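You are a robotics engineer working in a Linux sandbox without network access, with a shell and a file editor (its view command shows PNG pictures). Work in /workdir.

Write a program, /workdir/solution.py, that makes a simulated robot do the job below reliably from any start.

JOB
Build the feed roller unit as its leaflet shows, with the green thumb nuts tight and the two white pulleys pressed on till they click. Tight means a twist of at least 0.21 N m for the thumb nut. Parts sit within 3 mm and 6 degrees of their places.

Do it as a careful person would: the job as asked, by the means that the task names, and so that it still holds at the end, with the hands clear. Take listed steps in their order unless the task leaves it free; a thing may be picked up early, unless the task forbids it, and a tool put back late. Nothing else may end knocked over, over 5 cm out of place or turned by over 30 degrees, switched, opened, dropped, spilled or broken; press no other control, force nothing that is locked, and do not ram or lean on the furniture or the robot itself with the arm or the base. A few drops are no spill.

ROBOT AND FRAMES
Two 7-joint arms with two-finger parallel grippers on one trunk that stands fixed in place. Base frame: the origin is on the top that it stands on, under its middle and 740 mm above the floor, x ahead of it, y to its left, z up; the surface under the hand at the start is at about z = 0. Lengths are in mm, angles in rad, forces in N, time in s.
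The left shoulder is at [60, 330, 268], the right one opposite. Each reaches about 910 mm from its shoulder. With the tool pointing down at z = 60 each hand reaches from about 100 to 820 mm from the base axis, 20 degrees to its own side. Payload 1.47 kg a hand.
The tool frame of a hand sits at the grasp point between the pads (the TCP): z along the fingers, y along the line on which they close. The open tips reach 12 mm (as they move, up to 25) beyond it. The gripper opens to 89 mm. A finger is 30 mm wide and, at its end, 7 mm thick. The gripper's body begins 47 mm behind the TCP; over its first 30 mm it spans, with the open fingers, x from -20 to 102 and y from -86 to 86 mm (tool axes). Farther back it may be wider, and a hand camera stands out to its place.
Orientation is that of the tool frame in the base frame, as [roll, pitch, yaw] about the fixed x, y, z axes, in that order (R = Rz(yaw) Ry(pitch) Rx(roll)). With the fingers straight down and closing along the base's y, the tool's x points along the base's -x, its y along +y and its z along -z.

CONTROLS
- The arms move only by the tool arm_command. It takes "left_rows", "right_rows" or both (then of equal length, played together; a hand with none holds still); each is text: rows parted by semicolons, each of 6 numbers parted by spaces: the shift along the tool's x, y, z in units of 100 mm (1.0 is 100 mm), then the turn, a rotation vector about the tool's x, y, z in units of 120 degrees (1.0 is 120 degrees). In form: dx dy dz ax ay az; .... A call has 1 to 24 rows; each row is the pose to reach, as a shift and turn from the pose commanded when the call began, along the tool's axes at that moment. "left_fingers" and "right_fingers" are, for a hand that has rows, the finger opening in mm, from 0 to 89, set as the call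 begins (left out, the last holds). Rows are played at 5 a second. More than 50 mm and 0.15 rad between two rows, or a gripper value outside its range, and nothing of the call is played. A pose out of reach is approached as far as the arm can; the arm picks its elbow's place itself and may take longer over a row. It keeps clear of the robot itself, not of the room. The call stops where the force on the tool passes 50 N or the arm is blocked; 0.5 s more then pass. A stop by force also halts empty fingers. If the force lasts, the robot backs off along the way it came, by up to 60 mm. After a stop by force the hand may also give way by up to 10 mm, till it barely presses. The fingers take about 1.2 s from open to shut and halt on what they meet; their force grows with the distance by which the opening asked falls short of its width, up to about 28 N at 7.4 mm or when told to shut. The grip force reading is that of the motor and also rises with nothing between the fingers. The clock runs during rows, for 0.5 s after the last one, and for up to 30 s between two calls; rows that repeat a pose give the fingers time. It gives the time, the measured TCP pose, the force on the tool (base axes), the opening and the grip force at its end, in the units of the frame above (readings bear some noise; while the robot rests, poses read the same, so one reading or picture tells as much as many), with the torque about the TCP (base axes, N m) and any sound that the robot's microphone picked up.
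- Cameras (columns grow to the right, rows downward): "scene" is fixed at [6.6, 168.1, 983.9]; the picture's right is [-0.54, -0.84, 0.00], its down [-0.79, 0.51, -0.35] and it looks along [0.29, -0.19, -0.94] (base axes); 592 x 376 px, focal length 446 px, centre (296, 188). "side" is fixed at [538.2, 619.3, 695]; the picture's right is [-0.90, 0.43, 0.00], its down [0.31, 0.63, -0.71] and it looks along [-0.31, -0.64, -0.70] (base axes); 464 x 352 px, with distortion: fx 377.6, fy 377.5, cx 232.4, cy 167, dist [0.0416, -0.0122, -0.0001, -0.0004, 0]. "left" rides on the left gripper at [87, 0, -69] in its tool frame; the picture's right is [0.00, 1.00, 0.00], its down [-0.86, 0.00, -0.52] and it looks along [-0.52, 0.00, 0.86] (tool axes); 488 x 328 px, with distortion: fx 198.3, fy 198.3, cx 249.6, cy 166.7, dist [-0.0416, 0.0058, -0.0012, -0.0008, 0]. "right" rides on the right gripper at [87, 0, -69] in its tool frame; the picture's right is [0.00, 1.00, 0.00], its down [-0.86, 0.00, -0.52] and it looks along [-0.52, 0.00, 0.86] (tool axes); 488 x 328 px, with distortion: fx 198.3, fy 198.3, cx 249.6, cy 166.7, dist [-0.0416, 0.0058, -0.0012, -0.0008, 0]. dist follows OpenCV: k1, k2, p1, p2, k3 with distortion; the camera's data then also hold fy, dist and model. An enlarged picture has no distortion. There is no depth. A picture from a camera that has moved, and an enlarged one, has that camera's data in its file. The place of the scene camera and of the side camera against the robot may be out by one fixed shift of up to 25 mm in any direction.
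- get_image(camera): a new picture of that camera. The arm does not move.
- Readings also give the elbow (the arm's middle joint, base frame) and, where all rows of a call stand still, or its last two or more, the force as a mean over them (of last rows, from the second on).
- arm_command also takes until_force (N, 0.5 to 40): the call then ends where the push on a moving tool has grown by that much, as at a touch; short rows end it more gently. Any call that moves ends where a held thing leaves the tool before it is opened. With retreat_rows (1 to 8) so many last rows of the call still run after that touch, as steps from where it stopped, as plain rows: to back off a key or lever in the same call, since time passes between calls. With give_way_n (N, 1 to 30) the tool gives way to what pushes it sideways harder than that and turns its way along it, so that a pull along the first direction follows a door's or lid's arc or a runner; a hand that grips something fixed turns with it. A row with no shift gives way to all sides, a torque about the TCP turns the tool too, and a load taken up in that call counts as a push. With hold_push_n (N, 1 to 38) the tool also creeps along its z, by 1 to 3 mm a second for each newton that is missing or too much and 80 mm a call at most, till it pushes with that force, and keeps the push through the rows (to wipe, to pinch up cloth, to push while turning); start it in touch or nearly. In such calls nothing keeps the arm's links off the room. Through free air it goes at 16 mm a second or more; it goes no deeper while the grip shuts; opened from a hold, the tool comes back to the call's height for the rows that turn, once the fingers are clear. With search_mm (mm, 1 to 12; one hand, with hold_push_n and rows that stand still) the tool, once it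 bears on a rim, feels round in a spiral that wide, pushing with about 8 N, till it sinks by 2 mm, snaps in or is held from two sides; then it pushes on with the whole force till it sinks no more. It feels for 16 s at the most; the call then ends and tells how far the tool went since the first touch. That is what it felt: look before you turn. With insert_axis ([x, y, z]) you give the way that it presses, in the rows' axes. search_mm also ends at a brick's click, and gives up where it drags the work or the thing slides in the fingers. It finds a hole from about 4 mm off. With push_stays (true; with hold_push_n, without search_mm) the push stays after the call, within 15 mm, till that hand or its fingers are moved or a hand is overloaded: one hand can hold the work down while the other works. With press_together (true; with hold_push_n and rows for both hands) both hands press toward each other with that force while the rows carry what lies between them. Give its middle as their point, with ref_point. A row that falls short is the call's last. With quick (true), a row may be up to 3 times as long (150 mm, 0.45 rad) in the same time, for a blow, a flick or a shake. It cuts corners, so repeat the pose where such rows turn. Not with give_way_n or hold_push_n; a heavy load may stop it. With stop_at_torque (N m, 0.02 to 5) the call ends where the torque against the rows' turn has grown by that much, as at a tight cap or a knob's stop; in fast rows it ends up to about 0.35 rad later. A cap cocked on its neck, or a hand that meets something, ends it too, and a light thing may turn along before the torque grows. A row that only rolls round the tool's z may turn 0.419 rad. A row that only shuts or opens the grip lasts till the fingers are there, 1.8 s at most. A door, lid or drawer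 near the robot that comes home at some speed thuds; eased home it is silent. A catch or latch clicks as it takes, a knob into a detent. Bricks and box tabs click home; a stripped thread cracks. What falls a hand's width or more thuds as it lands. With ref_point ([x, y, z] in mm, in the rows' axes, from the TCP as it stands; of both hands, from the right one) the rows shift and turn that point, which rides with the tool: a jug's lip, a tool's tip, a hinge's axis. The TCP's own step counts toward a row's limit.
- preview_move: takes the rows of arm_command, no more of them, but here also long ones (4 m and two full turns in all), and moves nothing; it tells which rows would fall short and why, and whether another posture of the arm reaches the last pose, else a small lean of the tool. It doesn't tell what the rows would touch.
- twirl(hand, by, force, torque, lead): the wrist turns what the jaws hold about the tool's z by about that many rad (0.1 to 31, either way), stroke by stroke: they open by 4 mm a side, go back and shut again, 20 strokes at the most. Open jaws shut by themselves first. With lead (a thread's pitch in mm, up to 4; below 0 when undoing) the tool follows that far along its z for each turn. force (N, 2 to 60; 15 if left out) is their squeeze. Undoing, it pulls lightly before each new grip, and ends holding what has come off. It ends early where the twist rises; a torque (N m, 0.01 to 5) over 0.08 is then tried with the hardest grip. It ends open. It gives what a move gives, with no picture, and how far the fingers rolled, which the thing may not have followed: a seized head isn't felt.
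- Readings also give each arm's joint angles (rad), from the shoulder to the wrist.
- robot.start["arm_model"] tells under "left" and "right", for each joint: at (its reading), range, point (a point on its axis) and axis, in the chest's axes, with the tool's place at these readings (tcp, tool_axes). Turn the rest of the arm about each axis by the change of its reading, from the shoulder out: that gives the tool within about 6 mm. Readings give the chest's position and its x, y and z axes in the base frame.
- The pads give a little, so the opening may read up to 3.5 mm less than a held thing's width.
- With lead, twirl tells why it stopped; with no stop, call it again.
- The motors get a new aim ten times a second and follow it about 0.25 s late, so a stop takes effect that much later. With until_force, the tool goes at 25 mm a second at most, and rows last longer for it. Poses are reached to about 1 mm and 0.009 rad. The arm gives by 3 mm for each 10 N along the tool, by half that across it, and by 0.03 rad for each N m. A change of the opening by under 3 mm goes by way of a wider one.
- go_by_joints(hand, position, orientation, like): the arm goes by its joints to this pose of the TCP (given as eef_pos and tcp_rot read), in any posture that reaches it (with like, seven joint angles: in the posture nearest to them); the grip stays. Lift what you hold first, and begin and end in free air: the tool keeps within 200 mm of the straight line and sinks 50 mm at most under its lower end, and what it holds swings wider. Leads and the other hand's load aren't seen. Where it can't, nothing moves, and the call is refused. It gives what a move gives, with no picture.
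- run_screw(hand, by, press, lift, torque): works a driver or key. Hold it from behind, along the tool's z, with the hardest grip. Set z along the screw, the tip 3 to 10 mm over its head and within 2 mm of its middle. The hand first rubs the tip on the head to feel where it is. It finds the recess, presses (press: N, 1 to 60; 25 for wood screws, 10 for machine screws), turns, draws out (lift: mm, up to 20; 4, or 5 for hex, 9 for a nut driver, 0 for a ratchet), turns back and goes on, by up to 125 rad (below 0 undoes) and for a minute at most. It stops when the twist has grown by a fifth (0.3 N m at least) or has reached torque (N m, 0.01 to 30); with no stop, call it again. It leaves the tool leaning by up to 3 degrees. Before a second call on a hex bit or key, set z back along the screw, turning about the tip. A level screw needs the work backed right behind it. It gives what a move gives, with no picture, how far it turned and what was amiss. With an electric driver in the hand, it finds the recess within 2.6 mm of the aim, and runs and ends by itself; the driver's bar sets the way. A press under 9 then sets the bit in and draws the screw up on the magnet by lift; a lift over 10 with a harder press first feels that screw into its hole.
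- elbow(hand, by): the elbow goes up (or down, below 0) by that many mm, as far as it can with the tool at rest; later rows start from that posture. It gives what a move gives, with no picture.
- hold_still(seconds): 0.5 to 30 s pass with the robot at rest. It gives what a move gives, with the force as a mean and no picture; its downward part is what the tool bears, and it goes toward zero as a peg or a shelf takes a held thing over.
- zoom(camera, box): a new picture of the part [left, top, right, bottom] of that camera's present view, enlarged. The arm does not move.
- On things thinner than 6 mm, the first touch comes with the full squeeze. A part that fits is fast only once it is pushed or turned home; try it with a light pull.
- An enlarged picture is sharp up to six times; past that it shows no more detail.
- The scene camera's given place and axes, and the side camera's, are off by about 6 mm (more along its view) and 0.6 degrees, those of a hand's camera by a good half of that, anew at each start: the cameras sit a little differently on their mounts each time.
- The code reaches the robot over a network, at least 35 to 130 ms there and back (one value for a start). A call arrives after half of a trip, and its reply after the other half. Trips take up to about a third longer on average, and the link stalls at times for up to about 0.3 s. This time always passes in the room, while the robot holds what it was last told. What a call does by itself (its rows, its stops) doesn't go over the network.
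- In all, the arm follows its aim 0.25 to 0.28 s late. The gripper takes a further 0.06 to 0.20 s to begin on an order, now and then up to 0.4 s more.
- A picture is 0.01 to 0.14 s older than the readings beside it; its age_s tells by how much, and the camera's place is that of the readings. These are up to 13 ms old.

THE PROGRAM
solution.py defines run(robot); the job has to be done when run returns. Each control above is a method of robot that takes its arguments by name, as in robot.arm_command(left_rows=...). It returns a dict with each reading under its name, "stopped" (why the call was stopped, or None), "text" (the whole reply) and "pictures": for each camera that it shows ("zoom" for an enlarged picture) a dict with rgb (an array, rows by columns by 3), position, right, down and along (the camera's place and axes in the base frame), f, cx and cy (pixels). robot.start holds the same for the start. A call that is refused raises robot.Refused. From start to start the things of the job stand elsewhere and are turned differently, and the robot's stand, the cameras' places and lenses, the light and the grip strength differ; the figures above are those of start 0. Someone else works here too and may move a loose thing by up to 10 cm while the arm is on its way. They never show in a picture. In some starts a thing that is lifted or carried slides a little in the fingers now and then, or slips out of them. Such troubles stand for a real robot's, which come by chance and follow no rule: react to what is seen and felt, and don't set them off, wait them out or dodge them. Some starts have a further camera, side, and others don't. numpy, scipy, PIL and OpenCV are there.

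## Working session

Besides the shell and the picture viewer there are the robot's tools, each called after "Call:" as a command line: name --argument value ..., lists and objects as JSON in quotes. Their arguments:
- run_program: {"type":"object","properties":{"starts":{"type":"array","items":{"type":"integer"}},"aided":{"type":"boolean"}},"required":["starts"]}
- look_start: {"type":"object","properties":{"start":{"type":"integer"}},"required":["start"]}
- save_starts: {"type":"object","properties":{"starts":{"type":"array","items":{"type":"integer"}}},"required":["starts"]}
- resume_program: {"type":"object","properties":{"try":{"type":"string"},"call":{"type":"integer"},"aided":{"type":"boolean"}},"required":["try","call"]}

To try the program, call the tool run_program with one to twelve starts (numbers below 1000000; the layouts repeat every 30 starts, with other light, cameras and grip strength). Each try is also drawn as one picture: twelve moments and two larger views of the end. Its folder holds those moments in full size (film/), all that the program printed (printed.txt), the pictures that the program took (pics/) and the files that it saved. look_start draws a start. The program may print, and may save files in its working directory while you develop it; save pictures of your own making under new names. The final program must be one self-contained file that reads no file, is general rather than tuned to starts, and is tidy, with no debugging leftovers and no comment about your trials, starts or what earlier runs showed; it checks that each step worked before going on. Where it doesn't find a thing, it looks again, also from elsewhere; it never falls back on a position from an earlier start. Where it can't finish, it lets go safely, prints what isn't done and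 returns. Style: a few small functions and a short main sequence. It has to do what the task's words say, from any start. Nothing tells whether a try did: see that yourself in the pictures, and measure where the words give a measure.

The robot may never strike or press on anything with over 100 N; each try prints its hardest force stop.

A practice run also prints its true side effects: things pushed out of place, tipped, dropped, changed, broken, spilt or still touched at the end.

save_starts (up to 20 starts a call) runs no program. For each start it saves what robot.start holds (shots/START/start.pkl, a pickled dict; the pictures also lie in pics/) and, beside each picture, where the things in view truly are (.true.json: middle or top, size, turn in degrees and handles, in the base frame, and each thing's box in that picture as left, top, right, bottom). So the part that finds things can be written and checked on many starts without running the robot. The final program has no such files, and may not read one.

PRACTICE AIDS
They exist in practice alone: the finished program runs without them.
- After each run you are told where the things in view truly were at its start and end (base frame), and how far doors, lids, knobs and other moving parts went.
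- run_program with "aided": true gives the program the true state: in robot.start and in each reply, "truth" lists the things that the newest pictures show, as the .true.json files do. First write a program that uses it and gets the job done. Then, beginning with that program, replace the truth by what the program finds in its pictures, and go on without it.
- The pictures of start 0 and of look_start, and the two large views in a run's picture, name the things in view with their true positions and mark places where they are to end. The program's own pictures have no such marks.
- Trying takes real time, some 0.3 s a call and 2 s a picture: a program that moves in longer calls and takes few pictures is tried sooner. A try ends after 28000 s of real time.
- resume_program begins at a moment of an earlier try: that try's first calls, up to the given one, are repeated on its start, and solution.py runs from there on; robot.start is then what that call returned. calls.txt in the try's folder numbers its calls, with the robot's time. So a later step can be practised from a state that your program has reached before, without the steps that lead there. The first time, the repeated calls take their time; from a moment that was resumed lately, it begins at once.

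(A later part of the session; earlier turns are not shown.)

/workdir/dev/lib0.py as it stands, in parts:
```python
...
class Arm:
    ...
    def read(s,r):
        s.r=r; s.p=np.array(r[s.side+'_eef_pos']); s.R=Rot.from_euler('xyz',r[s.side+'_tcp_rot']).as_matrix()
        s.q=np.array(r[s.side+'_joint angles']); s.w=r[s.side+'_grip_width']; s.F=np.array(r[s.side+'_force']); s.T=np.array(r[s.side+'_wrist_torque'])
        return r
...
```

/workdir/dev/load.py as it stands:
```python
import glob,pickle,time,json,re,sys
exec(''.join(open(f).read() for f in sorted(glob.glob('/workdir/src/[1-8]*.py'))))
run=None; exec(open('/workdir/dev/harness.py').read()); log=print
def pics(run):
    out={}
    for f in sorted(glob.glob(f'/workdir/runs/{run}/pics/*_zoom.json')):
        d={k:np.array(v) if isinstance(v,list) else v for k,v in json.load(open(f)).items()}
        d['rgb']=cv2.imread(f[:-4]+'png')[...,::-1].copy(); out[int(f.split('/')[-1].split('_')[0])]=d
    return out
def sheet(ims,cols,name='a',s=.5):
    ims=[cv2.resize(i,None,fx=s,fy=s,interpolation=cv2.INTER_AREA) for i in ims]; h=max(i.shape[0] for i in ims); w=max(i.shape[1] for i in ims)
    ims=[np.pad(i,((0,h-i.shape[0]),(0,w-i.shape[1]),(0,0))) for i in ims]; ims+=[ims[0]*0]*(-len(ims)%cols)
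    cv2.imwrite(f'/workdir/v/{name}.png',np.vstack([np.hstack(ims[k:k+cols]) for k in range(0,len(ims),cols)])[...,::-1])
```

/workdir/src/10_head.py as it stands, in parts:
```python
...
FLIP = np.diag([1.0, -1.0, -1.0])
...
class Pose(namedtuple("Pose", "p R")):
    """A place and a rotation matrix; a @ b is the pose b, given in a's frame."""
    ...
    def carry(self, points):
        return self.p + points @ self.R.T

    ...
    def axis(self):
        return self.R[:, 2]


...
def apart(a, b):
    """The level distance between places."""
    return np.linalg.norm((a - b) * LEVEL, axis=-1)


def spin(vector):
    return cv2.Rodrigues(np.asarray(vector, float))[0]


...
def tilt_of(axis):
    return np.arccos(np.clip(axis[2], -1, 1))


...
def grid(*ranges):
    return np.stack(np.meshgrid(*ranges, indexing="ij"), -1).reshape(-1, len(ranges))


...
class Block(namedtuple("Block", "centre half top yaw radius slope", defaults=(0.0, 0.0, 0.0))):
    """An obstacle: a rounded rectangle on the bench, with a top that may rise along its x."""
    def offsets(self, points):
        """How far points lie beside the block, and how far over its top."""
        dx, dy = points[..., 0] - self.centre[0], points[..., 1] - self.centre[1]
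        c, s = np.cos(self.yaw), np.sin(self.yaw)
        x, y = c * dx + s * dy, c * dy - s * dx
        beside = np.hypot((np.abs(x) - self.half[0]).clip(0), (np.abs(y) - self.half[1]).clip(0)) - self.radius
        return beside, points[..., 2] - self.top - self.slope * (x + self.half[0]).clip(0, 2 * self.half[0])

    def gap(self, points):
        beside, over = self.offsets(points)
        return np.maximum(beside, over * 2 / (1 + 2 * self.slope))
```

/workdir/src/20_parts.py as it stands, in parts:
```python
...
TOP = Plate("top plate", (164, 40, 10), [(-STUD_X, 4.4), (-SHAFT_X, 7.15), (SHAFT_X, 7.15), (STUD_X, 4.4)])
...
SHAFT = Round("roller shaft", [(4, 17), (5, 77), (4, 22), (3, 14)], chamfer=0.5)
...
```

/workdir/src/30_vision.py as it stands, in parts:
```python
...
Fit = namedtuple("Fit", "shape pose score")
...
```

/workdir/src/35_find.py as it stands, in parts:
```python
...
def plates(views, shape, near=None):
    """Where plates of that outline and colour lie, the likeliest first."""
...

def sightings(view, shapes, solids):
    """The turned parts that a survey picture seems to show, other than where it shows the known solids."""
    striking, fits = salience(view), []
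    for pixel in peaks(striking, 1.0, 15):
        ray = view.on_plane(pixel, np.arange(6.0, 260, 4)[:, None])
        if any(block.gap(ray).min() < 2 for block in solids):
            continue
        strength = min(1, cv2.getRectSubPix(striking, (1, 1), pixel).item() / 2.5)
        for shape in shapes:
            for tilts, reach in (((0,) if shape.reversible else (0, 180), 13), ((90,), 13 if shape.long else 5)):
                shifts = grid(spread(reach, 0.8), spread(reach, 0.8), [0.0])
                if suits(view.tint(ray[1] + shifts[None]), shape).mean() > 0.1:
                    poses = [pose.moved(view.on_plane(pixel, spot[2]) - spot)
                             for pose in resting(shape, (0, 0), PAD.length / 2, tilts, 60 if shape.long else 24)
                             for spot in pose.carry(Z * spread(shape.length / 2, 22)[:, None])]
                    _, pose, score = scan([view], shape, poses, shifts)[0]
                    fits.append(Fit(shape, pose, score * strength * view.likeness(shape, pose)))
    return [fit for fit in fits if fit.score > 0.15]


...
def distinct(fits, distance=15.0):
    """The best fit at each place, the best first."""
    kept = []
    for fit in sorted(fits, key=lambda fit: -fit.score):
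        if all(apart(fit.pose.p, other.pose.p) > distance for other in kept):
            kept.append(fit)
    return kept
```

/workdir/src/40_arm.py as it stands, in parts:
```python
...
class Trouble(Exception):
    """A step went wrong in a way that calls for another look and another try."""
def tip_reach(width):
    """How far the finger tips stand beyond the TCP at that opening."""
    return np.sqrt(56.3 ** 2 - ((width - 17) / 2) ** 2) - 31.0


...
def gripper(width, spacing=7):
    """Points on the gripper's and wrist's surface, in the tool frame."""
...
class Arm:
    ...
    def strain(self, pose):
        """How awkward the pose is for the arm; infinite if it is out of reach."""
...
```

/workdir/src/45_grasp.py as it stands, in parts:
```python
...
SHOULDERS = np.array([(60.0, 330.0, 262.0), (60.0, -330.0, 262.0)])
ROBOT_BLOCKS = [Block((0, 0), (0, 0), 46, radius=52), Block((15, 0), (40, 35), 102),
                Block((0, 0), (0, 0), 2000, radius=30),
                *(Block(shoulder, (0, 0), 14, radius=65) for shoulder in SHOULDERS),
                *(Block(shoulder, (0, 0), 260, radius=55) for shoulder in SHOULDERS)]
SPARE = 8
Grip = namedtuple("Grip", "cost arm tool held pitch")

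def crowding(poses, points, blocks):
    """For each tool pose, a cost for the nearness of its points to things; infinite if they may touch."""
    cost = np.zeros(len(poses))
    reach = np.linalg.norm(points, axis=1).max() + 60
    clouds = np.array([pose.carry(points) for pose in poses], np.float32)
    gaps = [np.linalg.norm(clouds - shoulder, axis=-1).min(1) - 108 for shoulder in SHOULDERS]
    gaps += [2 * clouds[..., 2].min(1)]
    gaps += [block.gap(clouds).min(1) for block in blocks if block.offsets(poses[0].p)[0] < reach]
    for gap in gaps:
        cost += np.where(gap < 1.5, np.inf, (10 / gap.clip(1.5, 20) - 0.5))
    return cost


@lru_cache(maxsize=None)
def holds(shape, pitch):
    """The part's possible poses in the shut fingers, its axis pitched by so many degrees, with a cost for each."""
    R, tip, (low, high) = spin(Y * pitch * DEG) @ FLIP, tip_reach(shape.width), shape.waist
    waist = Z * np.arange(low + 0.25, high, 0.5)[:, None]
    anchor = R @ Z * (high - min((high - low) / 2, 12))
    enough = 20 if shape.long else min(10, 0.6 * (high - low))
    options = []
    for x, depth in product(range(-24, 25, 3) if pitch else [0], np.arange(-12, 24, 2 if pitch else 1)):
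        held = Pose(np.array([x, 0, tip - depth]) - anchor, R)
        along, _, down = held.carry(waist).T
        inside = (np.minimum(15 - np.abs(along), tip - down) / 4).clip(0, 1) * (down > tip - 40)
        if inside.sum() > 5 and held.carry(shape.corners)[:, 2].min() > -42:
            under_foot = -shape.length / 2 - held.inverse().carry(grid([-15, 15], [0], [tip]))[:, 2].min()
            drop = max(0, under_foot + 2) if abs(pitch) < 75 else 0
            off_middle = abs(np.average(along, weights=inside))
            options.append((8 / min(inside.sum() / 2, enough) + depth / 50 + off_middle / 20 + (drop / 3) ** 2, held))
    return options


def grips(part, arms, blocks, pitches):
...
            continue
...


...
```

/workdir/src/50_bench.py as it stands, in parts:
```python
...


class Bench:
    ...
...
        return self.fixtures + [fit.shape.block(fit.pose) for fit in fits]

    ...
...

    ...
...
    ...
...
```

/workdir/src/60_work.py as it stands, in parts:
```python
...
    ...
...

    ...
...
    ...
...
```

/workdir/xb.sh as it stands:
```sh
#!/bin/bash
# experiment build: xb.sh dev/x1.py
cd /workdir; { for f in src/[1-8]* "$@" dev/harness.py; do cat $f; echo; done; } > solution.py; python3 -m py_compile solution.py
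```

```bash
    """Ways for the arms to take hold of the part where it rests, the best first."""
    shape, opening, options = part.shape, part.shape.width + SPARE, []
    tips = gripper(opening)[gripper(opening)[:, 2] > tip_reach(opening) - 0.1] + Z * (
        tip_reach(shape.width) - tip_reach(opening))
    for end, roll, pitch in product([np.eye(3), FLIP][:1 + shape.reversible], shape.rolls, pitches):
        costs, helds = zip(*holds(shape, pitch))
        R = part.pose.R @ end @ spin(Z * roll) @ helds[0].R.T
        if R[2, 2] > -0.4 or abs(R[2, 1]) > 0.55:
            continue
        tools = [Pose(part.pose.p - R @ held.p, R) for held in helds]
        k = np.argmin(costs + crowding(tools, tips, blocks))
        cost = costs[k] + 3 * R[2, 1] ** 2 + 2 * (1 + R[2, 2]) + crowding([tools[k]], gripper(opening), blocks)[0]
        options += [Grip(cost + arm.strain(tools[k]), arm, tools[k], helds[k], pitch) for arm in arms]
    return sorted((grip for grip in options if grip.cost < np.inf), key=lambda grip: grip.cost)


def deliveries(shape, held, seat, blocks, most_drop):
    """Tool poses from which the held part can be let go at its seat or a little over it, each with a cost."""
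    options, opening = [], shape.width + SPARE
    drops = np.r_[0:min(most_drop, 8) + 1, 10:most_drop:3]
    for roll in shape.rolls:
        turned = spin(Z * roll) @ seat.R
        tools = [Pose(seat.p + Z * drop, turned) @ held.inverse() for drop in drops]
        if tools[0].R[2, 2] < -0.3:
            costs = crowding(tools, gripper(opening), blocks) / 2 + drops / 4
            options.append((costs.min() + 2 * (1 + tools[0].R[2, 2]), tools[costs.argmin()]))
    return options


def easiest(arm, options):
    """The tool poses that the arm can take, with what they cost it, the best first."""
    options = [(cost + arm.strain(tool), tool) for cost, tool in options]
    return sorted((option for option in options if option[0] < np.inf), key=lambda option: option[0])
EOF
cat > src/50_bench.py <<'EOF'

# ------------------------------------------------------------------- bench

SURVEY = [(400, 850), (130, 760), (400, 600), (60, 520), (400, 350), (190, 330), (400, 110), (110, 130)]
TALL_THINGS = Block((300, 0), (300, 1000), 200)


def without(fits, fit):
    return [other for other in fits if other is not fit]


class Bench:
    """The arms, what is known to stand around them, and safe ways of moving and looking."""

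    def __init__(self, robot):
        self.arms, self.active = [Arm(robot, "left"), Arm(robot, "right")], None
        self.base, self.fixtures = None, [TALL_THINGS]
        self.loose, self.fitted, self.hints, self.refuted = [], [], [], []

    def blocks(self, but=None):
        fits = without(self.loose + self.fitted + self.hints, but)
        return self.fixtures + [fit.shape.block(fit.pose) for fit in fits]

    def safe_height(self, arm, target, load):
        """The height of the TCP at which the hand and its load clear everything on the way."""
        ends = [pose.p - arm.shoulder for pose in (arm.aim, target)]
        way = [arm.shoulder * LEVEL + radius * heading(azimuth) for radius, azimuth in
               np.linspace(*[(np.hypot(*end[:2]), bearing(end)) for end in ends], 12)]
        points = np.vstack([gripper(89, 60), gripper(17, 60), *load])
        points = np.vstack([points @ pose.R.T for pose in (arm.aim, target)])
        points = np.vstack([points @ spin(Z * k * np.pi / 5) for k in range(10)]) + np.array(way)[:, None]
        height = 100 - points[..., 2].min()
        for beside, over in (block.offsets(points) for block in self.blocks()):
            height = max(height, 30 - over[beside < 35].min(initial=np.inf))
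        return height

    def travel(self, arm, target, load=()):
        """Rises, swings over and comes down to the target; tells whether the arm got there."""
        if self.active not in (None, arm):
            self.park(self.active)
        self.active = arm
        height = self.safe_height(arm, target, load)
        if arm.aim.p[2] < height - 5 and not arm.shift(Z * (height - arm.aim.p[2])):
            return False
        above = target.moved(Z * max(height - target.p[2], 0))
        return arm.swing(above) and (height <= target.p[2] or arm.move(target, 20))

    def park(self, arm):
        if arm.aim.p[2] < 330:
            arm.shift(Z * (330 - arm.aim.p[2]))
        self.active = None
        if not arm.swing(Pose(np.array([130.0, 680.0 * arm.sign, 400.0]), pointing_down(1.4 * arm.sign))):
            raise Trouble(f"the {arm.side} arm cannot get out of the way")

    def ready_arms(self):
        return [arm for arm in self.arms if arm.base is not None]

    def handiest(self, place):
        """The arm that looks best at that place."""
        return min(self.ready_arms(), key=lambda arm: abs(apart(place, arm.shoulder) - 420) - 60 * (arm is self.active))

    def clear_sights(self, arm, eye, point):
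        options = arm.sights(eye, point)
        if not options:
            return []
        near = crowding([pose for _, pose in options], gripper(89, 20), self.blocks() + ROBOT_BLOCKS)
        return [option for option, cost in zip(options, near) if cost < 0.5]

    def observe(self, arm, point, offset, size):
        """A picture of the point from about that offset, or from the nearest place that the arm can take."""
        for k in range(6):
            eye = point + offset + Z * 15 * k
            out = (eye - arm.shoulder) * LEVEL
            eye += unit(out) * np.clip(450 - np.linalg.norm(out), -45 * k, 45 * k)
            for _, pose in sorted(self.clear_sights(arm, eye, point), key=lambda option: option[0])[:2]:
                if self.travel(arm, pose):
                    return [arm.look(point, size)]
        return []

    def overlook(self, arm, place, offset=0.0):
        """A survey picture of the bench round that place."""
        out = (place - arm.shoulder) * LEVEL
        away = np.linalg.norm(out)
        return self.observe(arm, place, offset + Z * 500 + unit(out) * (np.clip(away, 330, 560) - away), 380)

    def calibrate(self, arm):
        """Views the base plate in as many different ways as the arm allows, and fits the camera to them."""
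        middle = self.base.p
        eyes = [middle + Z * 280 + 140 * heading(k * np.pi / 4) for k in range(8)] + [middle + Z * 290]
        poses = [pose for eye in eyes for _, pose in self.clear_sights(arm, eye, middle) if arm.strain(pose) < 1.5]
        if len(poses) < 20:
            return
        traits = np.array([np.r_[pose.R[:, 0], 2 * pose.axis, 3 * unit((pose @ arm.mount).inverse().carry(middle))]
                           for pose in poses])
        novelty, chosen = np.linalg.norm(traits - traits.mean(0), axis=1), []
        for _ in range(9):
            chosen.append(poses[novelty.argmax()])
            likeness = np.linalg.norm(traits - traits[novelty.argmax()], axis=1)
            novelty = np.minimum(novelty + 9 * (len(chosen) == 1), likeness)
        chosen.sort(key=lambda pose: arm.posture(pose)[6])
        views = [arm.look(middle, 190) for pose in chosen if self.travel(arm, pose)]
        if len(views) > 5:
            error, fit = calibrate(views, self.base)
            if fit.score > 0.45:
                arm.error, arm.base, self.base = error, fit.pose, fit.pose

    def survey(self, offset):
        """Maps the bench, calibrates the cameras and takes stock of the parts."""
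        tiles = {}
        for arm in self.arms:
            tiles[arm] = sum((self.overlook(arm, np.array([x, y * arm.sign, 0.0]), offset) for x, y in SURVEY), [])
            arm.grey = bench_colour(tiles[arm])
            for view in tiles[arm]:
                view.grey = arm.grey
        views = sum(tiles.values(), [])
        self.base = best(plates(views, BASE)).pose
        if self.base is None:
            raise Trouble("the base plate is not to be seen")
        boards = leaflets(views)
        self.fixtures = boards + [Block(self.base.p + 60 * X, (130, 330), 142)]
        for arm in self.arms[::-1]:
            self.calibrate(arm)
            for view in tiles[arm]:
                view.correct(arm.error)
        if not self.ready_arms():
            raise Trouble("the base plate cannot be measured")
        pads = [pad.pose for pad in plates(views, PAD, self.base.p)[:2]]
        racks = [rack.pose for rack in plates(views, RACK, self.base.p) if rack.score > 0.55]
        self.fixtures = [*boards, BASE.block(self.base), *map(PAD.block, pads), *map(RACK.block, racks),
                         *(Block(rack.p, (31, 31), 55, bearing(rack.R[:, 0])) for rack in racks),
                         *(Block(self.base.carry(X * x), (0, 0), STUD_TOP, radius=4) for x in ON_STUDS)]
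        self.follow(self.corner_hints(pads))
        self.follow(self.hints_in(views, 370))

    # ------------------------------------------------------- keeping stock

    def corner_hints(self, pads):
        """The long parts stand in corners of the pads, the shafts on the side of the base plate."""
        hints = []
        for pad, x, y in product(pads, (-90, 90), (-56, 56)):
            corner = pad.carry(np.array([x, y, PAD.length / 2]))
            shape = SHAFT if abs(corner[1] - self.base.p[1]) < abs(pad.p[1] - self.base.p[1]) else PILLAR
            hints.append(Fit(shape, Pose(corner + Z * shape.length / 2, np.eye(3)), corner[0] / 1000))
        return hints

    def missing(self):
        return KIT - Counter(fit.shape for fit in self.loose + self.fitted)

    def hints_in(self, views, within):
        """What the survey pictures show of the missing parts, that far to each side of the base plate."""
        shapes = [shape for shape in self.missing() if shape is not TOP]
        solids = [block for block in self.blocks() + ROBOT_BLOCKS if block.radius or block.top > 30]
        hints = distinct([fit for view in views for fit in sightings(view, shapes, solids)])
        if views and TOP in self.missing():
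            hints += plates(views, TOP, self.base.p)
        return [hint for hint in hints if abs(hint.pose.p[1] - self.base.p[1]) < within and -90 < hint.pose.p[0] < 700]

    def known(self, fit):
        """Whether that place has been accounted for."""
        others = self.loose + self.fitted + [other for other in self.refuted if other.shape is fit.shape]
        return any(apart(fit.pose.p, other.pose.p) < 9 for other in others if (other.shape is TOP) == (fit.shape is TOP))

    def follow(self, hints):
        """Looks closely at the likeliest hints till nothing is missing or none is left."""
        hints = sorted(hints, key=lambda hint: -hint.score)
        while True:
            hints = [hint for hint in hints if not self.known(hint)]
            self.hints = [hint for shape, count in self.missing().items()
                          for hint in [hint for hint in hints if hint.shape is shape][:count]]
            if not self.hints:
                return
            here = self.active.aim.p if self.active else self.base.p
            hint = min(self.hints, key=lambda hint: (self.handiest(hint.pose.p) is not self.active, apart(hint.pose.p, here)))
            part = self.examine(hint)
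            if part and not self.known(part):
                self.loose.append(part)
                if part.shape is SHAFT and tilt_of(part.pose.axis) < 0.1:
                    self.fixtures.append(Block(part.pose.p, (0, 0), 25, radius=12))
            else:
                self.refuted.append(hint)
            hints = without(hints, hint)

    def examine(self, hint):
        """The missing part that close views show at a hint, if any."""
        place, views = hint.pose.p, []
        arm = self.handiest(place)
        out = unit((place - arm.shoulder) * LEVEL)
        shapes = [shape for shape in self.missing() if shape is not TOP and shape.long == hint.shape.long]
        size = 170 if hint.shape is TOP else max(80, hint.shape.length * (0.9 + 0.3 * np.hypot(*hint.pose.axis[:2])))
        for way, enough in ((np.cross(Z, out), 0.62), (out, 0.5)):
            for side in (1, -1):
                views += self.observe(arm, place, Z * (265 - place[2] / 2) + 75 * side * way, size)
            if len(views) < 2:
                continue
            if hint.shape is TOP:
                part = best(identify_plate(views, TOP, hint.pose))
            else:
                part = best(fit for shape in shapes for toppled in {False, way is out}
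                            for fit in identify(views, shape, hint.pose, toppled))
            if part.score > enough:
                return part
        return None

    def search(self, place):
        """Looks for missing parts, first round that place, then all over and from other sides."""
        spots = [self.base.p * Y + spot for spot in grid([80.0, 390.0], [-400.0, -130.0, 130.0, 400.0], [0.0])]
        spots = [place * LEVEL] + sorted(spots, key=lambda spot: apart(spot, place))
        for offset, within in ((0 * X, 450), (110 * Y, 550), (-110 * Y, 650)):
            faint = []
            for spot in spots:
                if not self.missing():
                    return
                faint += self.hints_in(self.overlook(self.handiest(spot), spot, offset), within)
                self.follow([hint for hint in faint if hint.score > 0.35])
            self.follow(distinct(faint))
            self.refuted = []
EOF
cat > src/60_work.py <<'EOF'

# ---------------------------------------------------------------- handling

class Fitter:
    """Takes parts from the bench and fits them to the unit."""

    def __init__(self, bench):
        self.bench, self.failed = bench, []

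    def seat(self, arm, step, x):
        """Where the part belongs, as that arm has measured it."""
        return Pose(arm.base.carry(np.array([x, 0, BASE.length / 2 + step.middle])), arm.base.R)

    def obstacles(self, but=None):
        return self.bench.blocks(but) + ROBOT_BLOCKS

    def grips(self, part, pitches):
        """The ways to take the part, with those that have failed before marked down."""
        def marked(grip):
            like = sum(apart(tool.p, grip.tool.p) < 15 and np.linalg.norm(turn_between(tool.R, grip.tool.R)) < 0.3
                       for arm, tool in self.failed if arm is grip.arm)
            return grip._replace(cost=grip.cost + 4 * like + 0.5 * (grip.arm is not self.bench.active))

        options = grips(part, self.bench.ready_arms(), self.obstacles(part), pitches)
        return sorted(map(marked, options), key=lambda grip: grip.cost)

    def direct_grip(self, part, step, x):
        """The best grip with which the part can go straight to its seat, if there is one."""
        shape, options, found = part.shape, [], {}
        if not shape.long and min(tilt_of(part.pose.axis), tilt_of(-part.pose.axis) + 9 * (not shape.reversible)) > 0.1:
            return None
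        for grip in self.grips(part, range(-60, 61, 15) if shape.long else [0]):
            key = (grip.arm, *grip.held.p, grip.pitch)
            if key not in found and len(found) < 12:
                ways = deliveries(shape, grip.held, self.seat(grip.arm, step, x), self.obstacles(part), 60)
                found[key] = easiest(grip.arm, ways)
                options += [grip._replace(cost=grip.cost + cost) for cost, _ in found[key][:1]]
        return min(options, key=lambda grip: grip.cost, default=None)

    def free_spots(self, part):
        """Level, roomy places on the bench within easy reach, the best first."""
        spots = self.bench.base.p * Y + grid(np.arange(140.0, 480, 20), np.arange(-320.0, 321, 20), [0.0])
        level, room = np.zeros(len(spots)), np.full(len(spots), 70.0)
        for block in self.obstacles(part):
            beside = block.offsets(spots)[0]
            if block.top < PAD.length + 1:
                inner = block._replace(half=np.subtract(block.half, 30)).offsets(spots)[0] <= 0
                level, beside = np.where(inner, block.top, level), np.where(inner, 70, 2 * beside)
            room = np.minimum(room, beside - block.top.__float__() / 8 * (block.top < 150))
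        reach = np.min([np.abs(apart(spots, arm.shoulder) - 400) for arm in self.bench.ready_arms()], axis=0)
        cost = (70 - room) / 10 + reach / 150 + apart(spots, self.bench.base.p) / 400
        fits = [Fit(part.shape, Pose(spot + Z * z, np.eye(3)), -c) for spot, z, c, r in zip(spots, level, cost, room) if r > 25]
        return [fit.pose.p for fit in distinct(fits, 70)]

    def restage(self, part):
        """Stands the part on a free spot, or turns it part of the way up."""
        shape, spots, options = part.shape, self.free_spots(part), []
        for tilt, pitches in ((0, range(-60, 61, 10)), (90, [p for p in range(-165, 181, 15) if abs(p) > 90])):
            found = set()
            for grip in self.grips(part, pitches):
                key = (grip.arm, *grip.held.p, grip.pitch)
                if key in found or len(found) > 8:
                    continue
                found.add(key)
                R = spin(Y * tilt * DEG * np.sign(grip.pitch))
                near = [spot for spot in spots if 260 < apart(spot, grip.arm.shoulder) < 620]
                for rank, spot in enumerate(near[:2]):
                    seat = Pose(spot + Z * shape.depth(R), R)
                    ways = easiest(grip.arm, deliveries(shape, grip.held, seat, self.obstacles(part), 7))
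                    options += [(grip.cost + cost + rank / 2, grip, seat) for cost, _ in ways[:1]]
            if options:
                break
        else:
            raise Trouble(f"there is no way to take the {shape.name}")
        _, grip, seat = min(options, key=lambda option: option[0])
        held = self.take(part, grip)
        self.bring(grip.arm, shape, held, seat, seat.p[2] - shape.depth(seat.R), 7)
        self.let_go(grip.arm, shape)
        self.bench.follow([Fit(shape, seat, 1.0)])

    def take(self, part, grip):
        """Grips the part and lifts it; gives its pose in the tool frame."""
        arm, shape, tool = grip.arm, part.shape, grip.tool
        self.failed.append((arm, tool))
        up = unit(Z - tool.R[2, 1] * tool.R[:, 1])
        if not self.bench.travel(arm, tool.moved(up * (85 if shape is SHAFT else 50))):
            raise Trouble(f"the {arm.side} arm cannot get over the {shape.name}")
        arm.grip(shape.width + SPARE)
        view = arm.look(part.pose.p, size_of(shape))
        seen = scan([view], shape, [part.pose], grid(spread(4, 0.5), spread(4, 0.5), [0.0]))[0].pose
        seen = refine([view], shape, seen, (2, 2, 0, 0, 0, 0))
        self.bench.loose = without(self.bench.loose, part)
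        if seen.score < 0.35:
            raise Trouble(f"the {shape.name} is not where it was")
        tool = tool.moved(seen.pose.p - part.pose.p)
        if arm.move(tool.moved(up * 20), 12, until_force=6):
            arm.move(tool, 5, until_force=6)
        if np.linalg.norm(arm.pose.p - tool.p) > 3.5:
            raise Trouble(f"the fingers met something beside the {shape.name}")
        held = Pose(arm.pose.inverse().carry(tool.carry(grip.held.p)) * (1, 0, 1), grip.held.R)
        arm.grip(0)
        self.check_hold(arm, shape)
        arm.shift(up * 25, 8)
        self.check_hold(arm, shape)
        self.failed.pop()
        return held

    def check_hold(self, arm, shape):
        if not shape.width - 4.5 < arm.width < shape.width + 2.5:
            raise Trouble(f"the {shape.name} is not in the fingers")

    def in_hand(self, arm, shape, held):
        """Where the part now sits in the fingers."""
        pose = arm.pose @ held
        view = arm.look(pose.p, size_of(shape))
        shifts = grid(spread(4, 0.5), [0.0], spread(6, 1.0)) @ arm.pose.R.T
        fits = [refine([view], shape, pose, (2, 0.5, 0.5, 0.003, 0.03, 0.003), arm.pose.R)]
        slid = scan([view], shape, [pose], shifts)[0].pose
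        fits.append(refine([view], shape, slid, (2, 0.5, 2, 0.003, 0.06, 0.003), arm.pose.R))
        fit = fits[fits[1].score > fits[0].score + 0.05]
        return arm.pose.inverse() @ fit.pose if fit.score > 0.4 else held

    def bring(self, arm, shape, held, seat, mouth, most_drop):
        """Carries the held part over its seat and lowers it by touch; gives how far short of the seat it is."""
        ways = easiest(arm, deliveries(shape, held, seat, self.obstacles(), most_drop))
        clear = mouth - (seat.p[2] - shape.depth(seat.R))
        for _, tool in ways[:4]:
            drop = (tool @ held).p[2] - seat.p[2]
            arrived = self.bench.travel(arm, tool.moved(Z * (clear - drop + 20)), [held.carry(shape.corners)])
            self.check_hold(arm, shape)
            if arrived:
                break
        else:
            raise Trouble(f"the {arm.side} arm cannot bring the {shape.name} to its place")
        goal = Pose(seat.p, (tool @ held).R)
        for attempt in range(3):
            held = self.in_hand(arm, shape, held)
            tool = goal @ held.inverse()
            arm.move(tool.moved(Z * (clear + 4)), 8, until_force=6)
            end = tool.p[2] + (drop if drop else -1.5)
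            arm.move(tool.moved(Z * (end - tool.p[2])), 3, until_force=5)
            for _ in range(3):
                self.check_hold(arm, shape)
                before = arm.pose.p[2]
                if shape is NUT or before < tool.p[2] + drop + 2.5 or not clear:
                    return before - tool.p[2]
                arm.feel(10, 3 + attempt)
                if arm.pose.p[2] > before - 1.5:
                    break
                if arm.pose.p[2] > end + 4:
                    arm.shift(Z * (end - arm.aim.p[2]), 3, until_force=5)
            arm.move(arm.aim.moved(Z * (tool.p[2] + clear + 20 - arm.aim.p[2])), 8)
        raise Trouble(f"the {shape.name} does not go in")

    def let_go(self, arm, shape):
        arm.grip(shape.width + SPARE)
        arm.shift(Z * 30, 10)

    def tighten(self, arm):
        for _ in range(4):
            reply = arm.twirl(by=31, force=15, torque=0.3, lead=1.25)
            print(reply["text"][:300])
            if reply["stopped"]:
                return

    def height_error(self, arm, shape, seat):
        """How far over its seat the part is seen; None if it is not there."""
        views, across = [], unit((seat.R[:, 1]) * np.sign(seat.R[:, 1] @ (arm.shoulder - seat.p)))
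        for side in (-1, 1):
            views += self.bench.observe(arm, seat.p, Z * (290 - seat.p[2] / 2) + side * 120 * across, size_of(shape) + 20)
            if views:
                rough = scan(views, shape, [seat], grid(spread(1, 0.5), spread(1, 0.5), np.arange(-4, 30, 0.7)))[0].pose
                fit = refine(views, shape, rough, (0.3, 0.3, 3, 0.005, 0.005, 0.005))
                if fit.score > 0.4:
                    return fit.pose.p[2] - seat.p[2]
        return None

    def fit(self, step, x):
        """One try at taking a part to its seat."""
        shape, bench = step.shape, self.bench
        parts = [part for part in bench.loose if part.shape is shape]
        if not parts:
            raise Trouble(f"no {shape.name} is to be found")
        options = [(grip.cost - part.pose.p[2] / 10, part, grip) for part in parts for grip in [self.direct_grip(part, step, x)] if grip]
        if not options:
            self.restage(max(parts, key=lambda part: part.pose.axis[2]))
            return False
        _, part, grip = min(options, key=lambda option: option[0])
        arm, seat = grip.arm, self.seat(grip.arm, step, x)
        held = self.take(part, grip)
        self.bring(arm, shape, held, seat, seat.p[2] - step.middle + step.mouth, 60)
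        if shape is NUT:
            self.tighten(arm)
        if shape is PULLEY:
            arm.shift(-Z * 8, 2, until_force=38)
        self.let_go(arm, shape)
        bench.fitted.append(Fit(shape, seat, 1.0))
        error = self.height_error(arm, shape, seat)
        print(shape.name, error)
        return True

    def recover(self):
        """Frees the hand and looks for whatever has gone astray."""
        arm = self.bench.active
        place = arm.pose.p
        if arm.width < 60:
            arm.grip(arm.width + 12)
        self.bench.search(place)


def size_of(shape):
    """How much of the scene a close picture of the part should take in."""
    return 130 if shape is TOP else max(60, shape.length)
EOF
cat > src/70_main.py <<'EOF'

def run(robot):
    bench = Bench(robot)
    for arm in bench.arms:
        bench.park(arm)
    bench.survey(0 * X)
    fitter = Fitter(bench)
    bench.search(bench.base.p)
    for step in STEPS:
        for x in step.places:
            for _ in range(8):
                try:
                    if fitter.fit(step, x):
                        break
                except Trouble as trouble:
                    print(trouble)
                    fitter.recover()
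            else:
                print("not done", step.shape.name)
                return
    for arm in bench.arms:
        bench.park(arm)
EOF
python3 - <<'EOF'
s=open('/workdir/dev/harness.py').read()
s=s.replace("_run = run\n",'''def _fmt(x):
    if isinstance(x, Fit): return 'None' if x.shape is None else '%s %s t%.0f/%.0f s%.2f' % (x.shape.name.split()[-1], x.pose.p.round(1), tilt_of(x.pose.axis) / DEG, bearing(x.pose.axis) / DEG, x.score)
    if isinstance(x, Grip): return 'grip %.1f %s pitch %d tool %s tilt %.0f yaw %.0f held %s' % (x.cost, x.arm.side, x.pitch, x.tool.p.round(1), tilt_of(-x.tool.axis) / DEG, bearing(x.tool.R[:, 0]) / DEG, x.held.p.round(1))
    if isinstance(x, Pose): return '%s ax%s' % (x.p.round(1), (x.axis / DEG).round(1))
    if isinstance(x, Step): return x.shape.name
    if isinstance(x, (Round, Plate)): return x.name
    if isinstance(x, Arm): return x.side
    if isinstance(x, (float, np.floating)): return '%.2f' % x
    if isinstance(x, list): return '[%s]' % ' | '.join(_fmt(y) for y in x[:30] if not isinstance(y, View))
    return str(x)[:60]
def _wrap(cls, name, pre=False):
    f = getattr(cls, name)
    def g(self, *a, **k):
        if pre: log('>>', name, *map(_fmt, a))
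        t = _tm.process_time()
        try: r = f(self, *a, **k)
        except Trouble as e:
            log('!!', name, e); raise
        log('==', name, *([] if pre else map(_fmt, a)), '->', _fmt(r), 'cpu%.0f' % (_tm.process_time() - t), '#%d' % ROBOT.n); return r
    setattr(cls, name, g)
_refine = refine; _LAST = []
def refine(views, shape, pose, *a, **k):
    f = _refine(views, shape, pose, *a, **k); _LAST.append((views, f)); del _LAST[:-400]; return f
def _snap(cls, name, pick):
    f = getattr(cls, name)
    def g(self, *a, **k):
        del _LAST[:]
        try: return f(self, *a, **k)
        finally:
            if _LAST:
                views, fit = pick(_LAST); log('   fits', name, _fmt([x for _, x in _LAST[-3:]]) if name != 'examine' else _fmt(fit))
                cv2.imwrite('%04d_%s.jpg' % (ROBOT.n, name), cv2.resize(np.hstack([draw(v, [(fit.shape, fit.pose)])[:, 160:816] for v in views]), None, fx=.6, fy=.6, interpolation=cv2.INTER_AREA)[..., ::-1])
    setattr(cls, name, g)
def _state(b):
    return dict(fixtures=[tuple(x) for x in b.fixtures], base=tuple(b.base), active=b.active and b.active.side, **{k: [(f.shape.name, tuple(f.pose), f.score) for f in getattr(b, k)] for k in ('loose', 'fitted')},
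                arms=[(a.error, a.grey, a.base and tuple(a.base), tuple(a.mount), {k: a.lens[k] for k in ('f', 'cx', 'cy', 'dist')}) for a in b.arms])
def _hooks():
    for n in ('take', 'in_hand', 'height_error'): _snap(Fitter, n, lambda L: L[-1])
    _snap(Bench, 'examine', lambda L: max([x for x in L if x[0] is L[-1][0]], key=lambda x: x[1].score))
    for n in ('examine', 'hints_in'): _wrap(Bench, n)
    for n in ('search', 'calibrate'): _wrap(Bench, n, True)
    for n in ('direct_grip', 'in_hand', 'height_error'): _wrap(Fitter, n)
    for n in ('take', 'bring', 'restage', 'fit'): _wrap(Fitter, n, True)
    f = Fitter.fit
    def g(self, *a):
        _pk.dump(_state(self.bench), open('state%04d.pkl' % ROBOT.n, 'wb')); return f(self, *a)
    Fitter.fit = g
_run = run
''')
s=s.replace("ROBOT = _Proxy(robot); t = _tm.time()","ROBOT = _Proxy(robot); t = _tm.time(); _hooks()")
open('/workdir/dev/harness.py','w').write(s)
EOF
./xb.sh; cd dev; cat > t_plan.py <<'EOF'
from data import *
class R0:
    start=pickle.load(open('/workdir/shots/0/start.pkl','rb'))
def bench_for(s):
    D,P,V,base=data(s); b=Bench(R0); b.base=base
    for a in b.arms:
        if D[a.side]['base']: a.base=Pose(*D[a.side]['base'])
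    pads=[p.pose for p in plates(V,PAD,base.p)[:2]]; R=plates(V,RACK,base.p); print(s,'racks',_fmt(R)); racks=[r.pose for r in R if r.score>.55]
    b.fixtures=[*leaflets(V), BASE.block(base), *map(PAD.block, pads), *map(RACK.block, racks),*(Block(rack.p, (31, 31), 55, bearing(rack.R[:, 0])) for rack in racks),*(Block(base.carry(X * x), (0, 0), STUD_TOP, radius=4) for x in ON_STUDS)]
    b.loose=[Fit(K[t['kind']],Pose(np.array(t['centre']),np.eye(3)),1) for t in truth(s) if t['kind'] in('shaft','pillar')]
    t=time.time(); H=b.hints_in(V,370); print('hints %.0fs'%(time.time()-t))
    for sh in (BUSH,ROLLER,SLEEVE,NUT,PULLEY,TOP): print('  ',_fmt([h for h in H if h.shape is sh][:KIT[sh]+2]))
    b.loose+=[h for sh in (BUSH,ROLLER,SLEEVE,NUT,PULLEY,TOP) for h in [h for h in H if h.shape is sh][:KIT[sh]]]
    return b
if __name__=='__main__':
  for s in map(int,sys.argv[1:]):
    b=bench_for(s); F=Fitter(b)
    for part in b.loose:
        step=[st for st in STEPS if st.shape is part.shape][0]; t=time.time()
        print(_fmt(part),'=>',_fmt(F.direct_grip(part,step,step.places[0])),'%.1fs'%(time.time()-t))
    print(np.array(F.free_spots(part)[:6]))
EOF
python3 t_plan.py 3
```

```text
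Traceback (most recent call last):
  File "/workdir/dev/t_plan.py", line 17, in <module>
    b=bench_for(s); F=Fitter(b)
  File "/workdir/dev/t_plan.py", line 8, in bench_for
    pads=[p.pose for p in plates(V,PAD,base.p)[:2]]; R=plates(V,RACK,base.p); print(s,'racks',_fmt(R)); racks=[r.pose for r in R if r.score>.55]
                                                                                              ^^^^
NameError: name '_fmt' is not defined
```

```bash
cd /workdir/dev; echo "fmt=_fmt" >> load.py; sed -i 's/_fmt/fmt/g' t_plan.py; python3 t_plan.py 3
```

```text
3 racks [rack [ 256.  -258.     7.5] t0/0 s0.79]
hints 110s
   [bush [122.9  82.5  13.2] t0/0 s0.56 | bush [ 262.3 -189.6   13.2] t0/0 s0.47 | bush [79.4 74.4 13.2] t0/0 s0.46 | bush [151.2  -8.3  15. ] t90/0 s0.45 | bush [ 386.9 -105.5   15. ] t90/0 s0.33 | bush [436.3 185.7  15. ] t90/180 s0.33]
   [roller [245.3 470.1  15. ] t0/0 s0.75 | roller [295.4 -97.9  15. ] t0/0 s0.74 | roller [118.2 156.2  15. ] t0/0 s0.67 | roller [266.5 122.3  19. ] t90/105 s0.48 | roller [432.9 168.   19. ] t90/0 s0.42]
   [sleeve [312.5 462.9  19. ] t0/0 s0.58 | sleeve [ -9.9 168.   19. ] t0/0 s0.51 | sleeve [163.2  29.4  13. ] t90/90 s0.47 | sleeve [ 91.8 148.   13. ] t90/90 s0.31]
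   [nut [ 219.9 -136.6   12. ] t0/0 s0.75 | nut [218.4 405.2  18.8] t90/90 s0.44 | nut [548.   76.5  18.8] t90/-30 s0.27 | nut [546.3 -13.   18.8] t90/180 s0.24]
   [pulley [290.6  74.8  11. ] t0/0 s0.75 | pulley [  58.6 -180.4   11. ] t0/0 s0.61 | pulley [428.1 -45.2  17. ] t90/0 s0.58 | pulley [423.5  46.7  17. ] t90/0 s0.50]
   [plate [320. 106.   5.] t0/0 s0.67]
shaft [331. 252.  75.] t0/0 s1.00 => grip 1.2 right pitch 0 tool [331.  252.  107.2] tilt 0 yaw 0 held [ 0.   0.  32.2] 29.6s
pillar [331. 364.  52.] t0/0 s1.00 => grip 1.6 left pitch 15 tool [335.  364.   98.8] tilt 15 yaw 0 held [ 8.3  0.  46.2] 32.4s
shaft [353. -28.  75.] t0/0 s1.00 => grip 1.1 right pitch 0 tool [353.  -28.  107.2] tilt 0 yaw 0 held [ 0.   0.  32.2] 33.5s
pillar [ 346. -139.   52.] t0/0 s1.00 => grip 1.5 right pitch 0 tool [ 346.  -139.    99.3] tilt 0 yaw 0 held [ 0.   0.  47.3] 29.0s
bush [122.9  82.5  13.2] t0/0 s0.56 => grip 3.3 right pitch 0 tool [122.9  82.5  40.2] tilt 0 yaw 12 held [ 0.  0. 27.] 4.6s
bush [ 262.3 -189.6   13.2] t0/0 s0.47 => grip 4.1 left pitch 0 tool [ 262.3 -189.6   40.2] tilt 0 yaw -96 held [ 0.  0. 27.] 9.7s
bush [79.4 74.4 13.2] t0/0 s0.46 => grip 3.5 right pitch 0 tool [79.4 74.4 40.2] tilt 0 yaw 24 held [ 0.  0. 27.] 5.3s
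bush [151.2  -8.3  15. ] t90/0 s0.45 => None 0.0s
roller [245.3 470.1  15. ] t0/0 s0.75 => grip 2.4 left pitch 0 tool [245.3 470.1  38.9] tilt 0 yaw 24 held [ 0.   0.  23.9] 2.7s
roller [295.4 -97.9  15. ] t0/0 s0.74 => grip 1.9 right pitch 0 tool [295.4 -97.9  39.9] tilt 0 yaw 108 held [ 0.   0.  24.9] 5.0s
roller [118.2 156.2  15. ] t0/0 s0.67 => grip 1.7 right pitch 0 tool [118.2 156.2  38.9] tilt 0 yaw 84 held [ 0.   0.  23.9] 2.7s
roller [266.5 122.3  19. ] t90/105 s0.48 => None 0.0s
sleeve [312.5 462.9  19. ] t0/0 s0.58 => grip 1.4 left pitch 0 tool [312.5 462.9  47.3] tilt 0 yaw 0 held [ 0.   0.  28.3] 2.8s
sleeve [ -9.9 168.   19. ] t0/0 s0.51 => grip 1.3 right pitch 0 tool [ -9.9 168.   47.3] tilt 0 yaw 156 held [ 0.   0.  28.3] 3.0s
nut [ 219.9 -136.6   12. ] t0/0 s0.75 => grip 2.8 right pitch 0 tool [ 219.9 -136.6   37.9] tilt 0 yaw 24 held [ 0.   0.  25.9] 4.3s
nut [218.4 405.2  18.8] t90/90 s0.44 => None 0.0s
pulley [290.6  74.8  11. ] t0/0 s0.75 => grip 5.0 right pitch 0 tool [290.6  74.8  38.1] tilt 0 yaw -36 held [ 0.   0.  27.1] 4.9s
pulley [  58.6 -180.4   11. ] t0/0 s0.61 => None 0.3s
plate [320. 106.   5.] t0/0 s0.67 => None 0.0s
[[ 440.    208.77    0.  ]
 [ 360.    128.77    0.  ]
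 [ 440.    128.77    0.  ]
 [ 460.    288.77    0.  ]
 [ 460.    388.77    0.  ]
 [ 440.   -191.23    0.  ]]
```

```bash
cd /workdir; python3 - <<'EOF'
s=open('src/45_grasp.py').read()
a=s.index('def crowding'); b=s.index('@lru_cache')
s=s[:a]+'''def crowding(poses, points, blocks):
    """For each tool pose, a cost for the nearness of its points to things; infinite if they may touch."""
    clouds = np.array([pose.carry(points) for pose in poses], np.float32)
    middle, lowest = poses[0].p, clouds[..., 2].min(0)
    reach = apart(clouds, middle).max(0) + 20
    gaps = [2 * clouds[..., 2].min(1)]
    gaps += [np.linalg.norm(clouds - shoulder, axis=-1).min(1) - 108 for shoulder in SHOULDERS
             if apart(shoulder, middle) < reach.max() + 108]
    for block in blocks:
        near = (reach > block.offsets(middle)[0]) & (lowest < block.top + 300 * block.slope + 10)
        if near.any():
            gaps.append(block.gap(clouds[:, near]).min(1))
    gaps = np.array(gaps)
    return np.where(gaps < 1.5, np.inf, 10 / gaps.clip(1.5, 20) - 0.5).sum(0)


'''+s[b:]
s=s.replace('''    for x, depth in product(range(-24, 25, 3) if pitch else [0], np.arange(-12, 24, 2 if pitch else 1)):
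        held = Pose(np.array([x, 0, tip - depth]) - anchor, R)
        along, _, down = held.carry(waist).T
''','''    flat = isinstance(shape, Plate)
    sideways = range(-36, 37, 9) if flat else range(-24, 25, 3) if pitch else [0]
    for x, depth in product(sideways, range(-12, 24, 2 if pitch and not flat else 1)):
        held = Pose(np.array([x, 0, tip - depth]) - anchor, R)
        along, _, down = held.carry(waist).T - [[x * flat], [0], [0]]
''')
s=s.replace("off_middle = abs(np.average(along, weights=inside))","off_middle = abs(np.average(along, weights=inside) + x * flat)")
a=s.index('def grips'); b=s.index('def deliveries')
s=s[:a]+'''def grips(part, arms, blocks, pitches):
    """Ways for the arms to take hold of the part where it rests, the best first."""
    shape, hand, options = part.shape, gripper(part.shape.width + SPARE), []
    tips = grid([-15, -5, 5, 15], np.outer([-1, 1], (shape.width + SPARE) / 2 + np.array([0, 7])).ravel(),
                [tip_reach(shape.width)])
    for end, roll, pitch in product([np.eye(3), FLIP][:1 + shape.reversible], shape.rolls, pitches):
        costs, helds = zip(*holds(shape, pitch))
        R = part.pose.R @ end @ spin(Z * roll) @ helds[0].R.T
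        if R[2, 2] > -0.4 or abs(R[2, 1]) > 0.55:
            continue
        tools = [Pose(part.pose.p - R @ held.p, R) for held in helds]
        costs = costs + crowding(tools, tips, blocks)
        k = costs.argmin()
        cost = costs[k] + 3 * R[2, 1] ** 2 + 2 * (1 + R[2, 2]) + crowding([tools[k]], hand, blocks)[0] / 2
        options += [Grip(cost + arm.strain(tools[k]), arm, tools[k], helds[k], pitch) for arm in arms]
    return sorted((grip for grip in options if grip.cost < np.inf), key=lambda grip: grip.cost)


'''+s[b:]
s=s.replace('''    drops = np.r_[0:min(most_drop, 8) + 1, 10:most_drop:3]
''','''    drops = np.r_[0:min(most_drop, 4), 4:most_drop + 1:3]
''')
s=s.replace('''def holds(shape, pitch):
''','''def holds(shape, pitch):
''').replace('''    return options


def grips''','''    return sorted(options, key=lambda option: option[0])[:60]


def grips''')
open('src/45_grasp.py','w').write(s)

s=open('src/35_find.py').read()
s=s.replace('''def sightings(view, shapes, solids):
    """The turned parts that a survey picture seems to show, other than where it shows the known solids."""''','''def sightings(view, shapes, area, solids):
    """The turned parts that a survey picture seems to show in the area, other than where it shows known solids."""''')
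s=s.replace("if any(block.gap(ray).min() < 2 for block in solids):","if area.offsets(ray[1])[0] > 0 or any(block.gap(ray).min() < 2 for block in solids):")
open('src/35_find.py','w').write(s)
s=open('src/50_bench.py').read()
a=s.index('        solids = [block'); b=s.index('    def known')
s=s[:a]+'''        area = Block((300, self.base.p[1]), (390, within), 0)
        solids = [block for block in self.blocks() + ROBOT_BLOCKS if block.radius or block.slope or block.top > 30]
        hints = distinct([fit for view in views for fit in sightings(view, shapes, area, solids)])
        return hints + (plates(views, TOP, self.base.p) if views and TOP in self.missing() else [])

'''+s[b:]
open('src/50_bench.py','w').write(s)

s=open('src/60_work.py').read()
s=s.replace("room = np.minimum(room, beside - block.top.__float__() / 8 * (block.top < 150))","room = np.minimum(room, beside - min(block.top + 100 * block.slope, 150) / 4)")
s=s.replace("range(-60, 61, 15) if shape.long else [0]","pitches").replace("def direct_grip(self, part, step, x):","def direct_grip(self, part, step, x, pitches):")
s=s.replace('''        options = [(grip.cost - part.pose.p[2] / 10, part, grip) for part in parts for grip in [self.direct_grip(part, step, x)] if grip]
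        if not options:
            self.restage(max(parts, key=lambda part: part.pose.axis[2]))
            return False
''','''        options = []
        for pitches in ([0], range(-60, 61, 15))[:1 + (shape.long or shape is TOP)]:
            options = options or [(grip.cost - part.pose.p[2] / 10, part, grip) for part in parts
                                  for grip in [self.direct_grip(part, step, x, pitches)] if grip]
        if not options or shape is TOP and self.neighbours(parts[0], 2):
            self.make_way(max(parts, key=lambda part: part.pose.axis[2]))
            return False
''')
s=s.replace('''    def restage(self, part):
        """Stands the part on a free spot, or turns it part of the way up."""
''','''    def neighbours(self, part, within):
        """The other small loose parts that come so near to the part, the nearest first."""
        gaps = [(part.shape.block(part.pose).offsets(other.pose.p)[0] - other.shape.width / 2, other)
                for other in without(self.bench.loose, part) if other.shape not in (TOP, SHAFT)]
        return [other for gap, other in sorted(gaps, key=lambda pair: pair[0]) if gap < within]

    def make_way(self, part):
        """Moves the part, or else one that is in its way, to where it is easy to take."""
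        if not any(self.restage(other) for other in [part] * (part.shape not in (TOP, SHAFT)) + self.neighbours(part, 40)):
            raise Trouble(f"there is no way to take the {part.shape.name}")

    def restage(self, part):
        """Stands the part on a free spot, or turns it part of the way up; tells whether there was a way."""
''')
s=s.replace('''            raise Trouble(f"there is no way to take the {shape.name}")
''','''            return False
''')
s=s.replace('''        self.bench.follow([Fit(shape, seat, 1.0)])
''','''        self.bench.follow([Fit(shape, seat, 1.0)])
        self.bench.search(seat.p)
        return True
''')
s=s.replace('''        if not shape.long and min(tilt_of(part.pose.axis), tilt_of(-part.pose.axis) + 9 * (not shape.reversible)) > 0.1:
''','''        rise = part.pose.axis[2]
        if (abs(rise) if shape.reversible else rise) < 0.995 and not (shape.long or shape is TOP):
''')
open('src/60_work.py','w').write(s)
EOF
cd dev; sed -i 's/step.places\[0\]))/step.places[0],[0]))/' t_plan.py; python3 t_plan.py 3 | cut -c1-200; cd ..; ./xb.sh
```

```text
3 racks [rack [ 256.  -258.     7.5] t0/0 s0.79]
hints 28s
   [bush [122.9  82.5  13.2] t0/0 s0.56 | bush [ 262.3 -189.6   13.2] t0/0 s0.47 | bush [79.4 74.4 13.2] t0/0 s0.46 | bush [151.2  -8.3  15. ] t90/0 s0.45 | bush [ 386.9 -105.5   15. ] t90/0 s0.33 | b
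   [roller [245.3 470.1  15. ] t0/0 s0.75 | roller [295.4 -97.9  15. ] t0/0 s0.74 | roller [118.2 156.2  15. ] t0/0 s0.67 | roller [266.5 122.3  19. ] t90/105 s0.48]
   [sleeve [312.5 462.9  19. ] t0/0 s0.58 | sleeve [ -9.9 168.   19. ] t0/0 s0.51 | sleeve [163.2  29.4  13. ] t90/90 s0.47 | sleeve [ 91.8 148.   13. ] t90/90 s0.31]
   [nut [ 219.9 -136.6   12. ] t0/0 s0.75 | nut [218.4 405.2  18.8] t90/90 s0.44 | nut [207.8 416.1  12. ] t0/0 s0.20]
   [pulley [290.6  74.8  11. ] t0/0 s0.75 | pulley [  58.6 -180.4   11. ] t0/0 s0.61 | pulley [412.4 259.9  17. ] t90/0 s0.45 | pulley [409.5 315.   17. ] t90/0 s0.37]
   [plate [320. 106.   5.] t0/0 s0.67]
shaft [331. 252.  75.] t0/0 s1.00 => grip 1.2 right pitch 0 tool [331.  252.  107.2] tilt 0 yaw 0 held [ 0.   0.  32.2] 0.5s
pillar [331. 364.  52.] t0/0 s1.00 => grip 2.3 left pitch 0 tool [331.  364.   99.3] tilt 0 yaw 0 held [ 0.   0.  47.3] 0.4s
shaft [353. -28.  75.] t0/0 s1.00 => grip 1.1 right pitch 0 tool [353.  -28.  107.2] tilt 0 yaw 0 held [ 0.   0.  32.2] 0.6s
pillar [ 346. -139.   52.] t0/0 s1.00 => grip 1.5 right pitch 0 tool [ 346.  -139.    99.3] tilt 0 yaw 0 held [ 0.   0.  47.3] 0.8s
bush [122.9  82.5  13.2] t0/0 s0.56 => grip 3.3 right pitch 0 tool [122.9  82.5  40.2] tilt 0 yaw 12 held [ 0.  0. 27.] 0.7s
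bush [ 262.3 -189.6   13.2] t0/0 s0.47 => grip 4.4 left pitch 0 tool [ 262.3 -189.6   40.2] tilt 0 yaw -96 held [ 0.  0. 27.] 1.2s
bush [79.4 74.4 13.2] t0/0 s0.46 => grip 3.5 right pitch 0 tool [79.4 74.4 40.2] tilt 0 yaw 24 held [ 0.  0. 27.] 0.8s
bush [151.2  -8.3  15. ] t90/0 s0.45 => None 0.0s
roller [245.3 470.1  15. ] t0/0 s0.75 => grip 2.4 left pitch 0 tool [245.3 470.1  38.9] tilt 0 yaw 24 held [ 0.   0.  23.9] 0.4s
roller [295.4 -97.9  15. ] t0/0 s0.74 => grip 2.1 right pitch 0 tool [295.4 -97.9  39.9] tilt 0 yaw 108 held [ 0.   0.  24.9] 0.6s
roller [118.2 156.2  15. ] t0/0 s0.67 => grip 1.7 right pitch 0 tool [118.2 156.2  38.9] tilt 0 yaw 84 held [ 0.   0.  23.9] 0.4s
roller [266.5 122.3  19. ] t90/105 s0.48 => None 0.0s
sleeve [312.5 462.9  19. ] t0/0 s0.58 => grip 1.4 left pitch 0 tool [312.5 462.9  47.3] tilt 0 yaw 0 held [ 0.   0.  28.3] 0.4s
sleeve [ -9.9 168.   19. ] t0/0 s0.51 => grip 1.3 right pitch 0 tool [ -9.9 168.   47.3] tilt 0 yaw 156 held [ 0.   0.  28.3] 0.4s
nut [ 219.9 -136.6   12. ] t0/0 s0.75 => grip 3.1 right pitch 0 tool [ 219.9 -136.6   37.9] tilt 0 yaw 24 held [ 0.   0.  25.9] 0.6s
nut [218.4 405.2  18.8] t90/90 s0.44 => None 0.0s
pulley [290.6  74.8  11. ] t0/0 s0.75 => grip 5.8 right pitch 0 tool [290.6  74.8  38.1] tilt 0 yaw 120 held [ 0.   0.  27.1] 0.5s
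pulley [  58.6 -180.4   11. ] t0/0 s0.61 => None 0.1s
plate [320. 106.   5.] t0/0 s0.67 => None 0.0s
[[ 440.    408.77    0.  ]
 [ 460.   -171.23    0.  ]
 [ 360.    128.77    0.  ]
 [ 220.    -51.23    8.  ]
 [ 140.   -191.23    0.  ]
 [ 220.    288.77    8.  ]]
```

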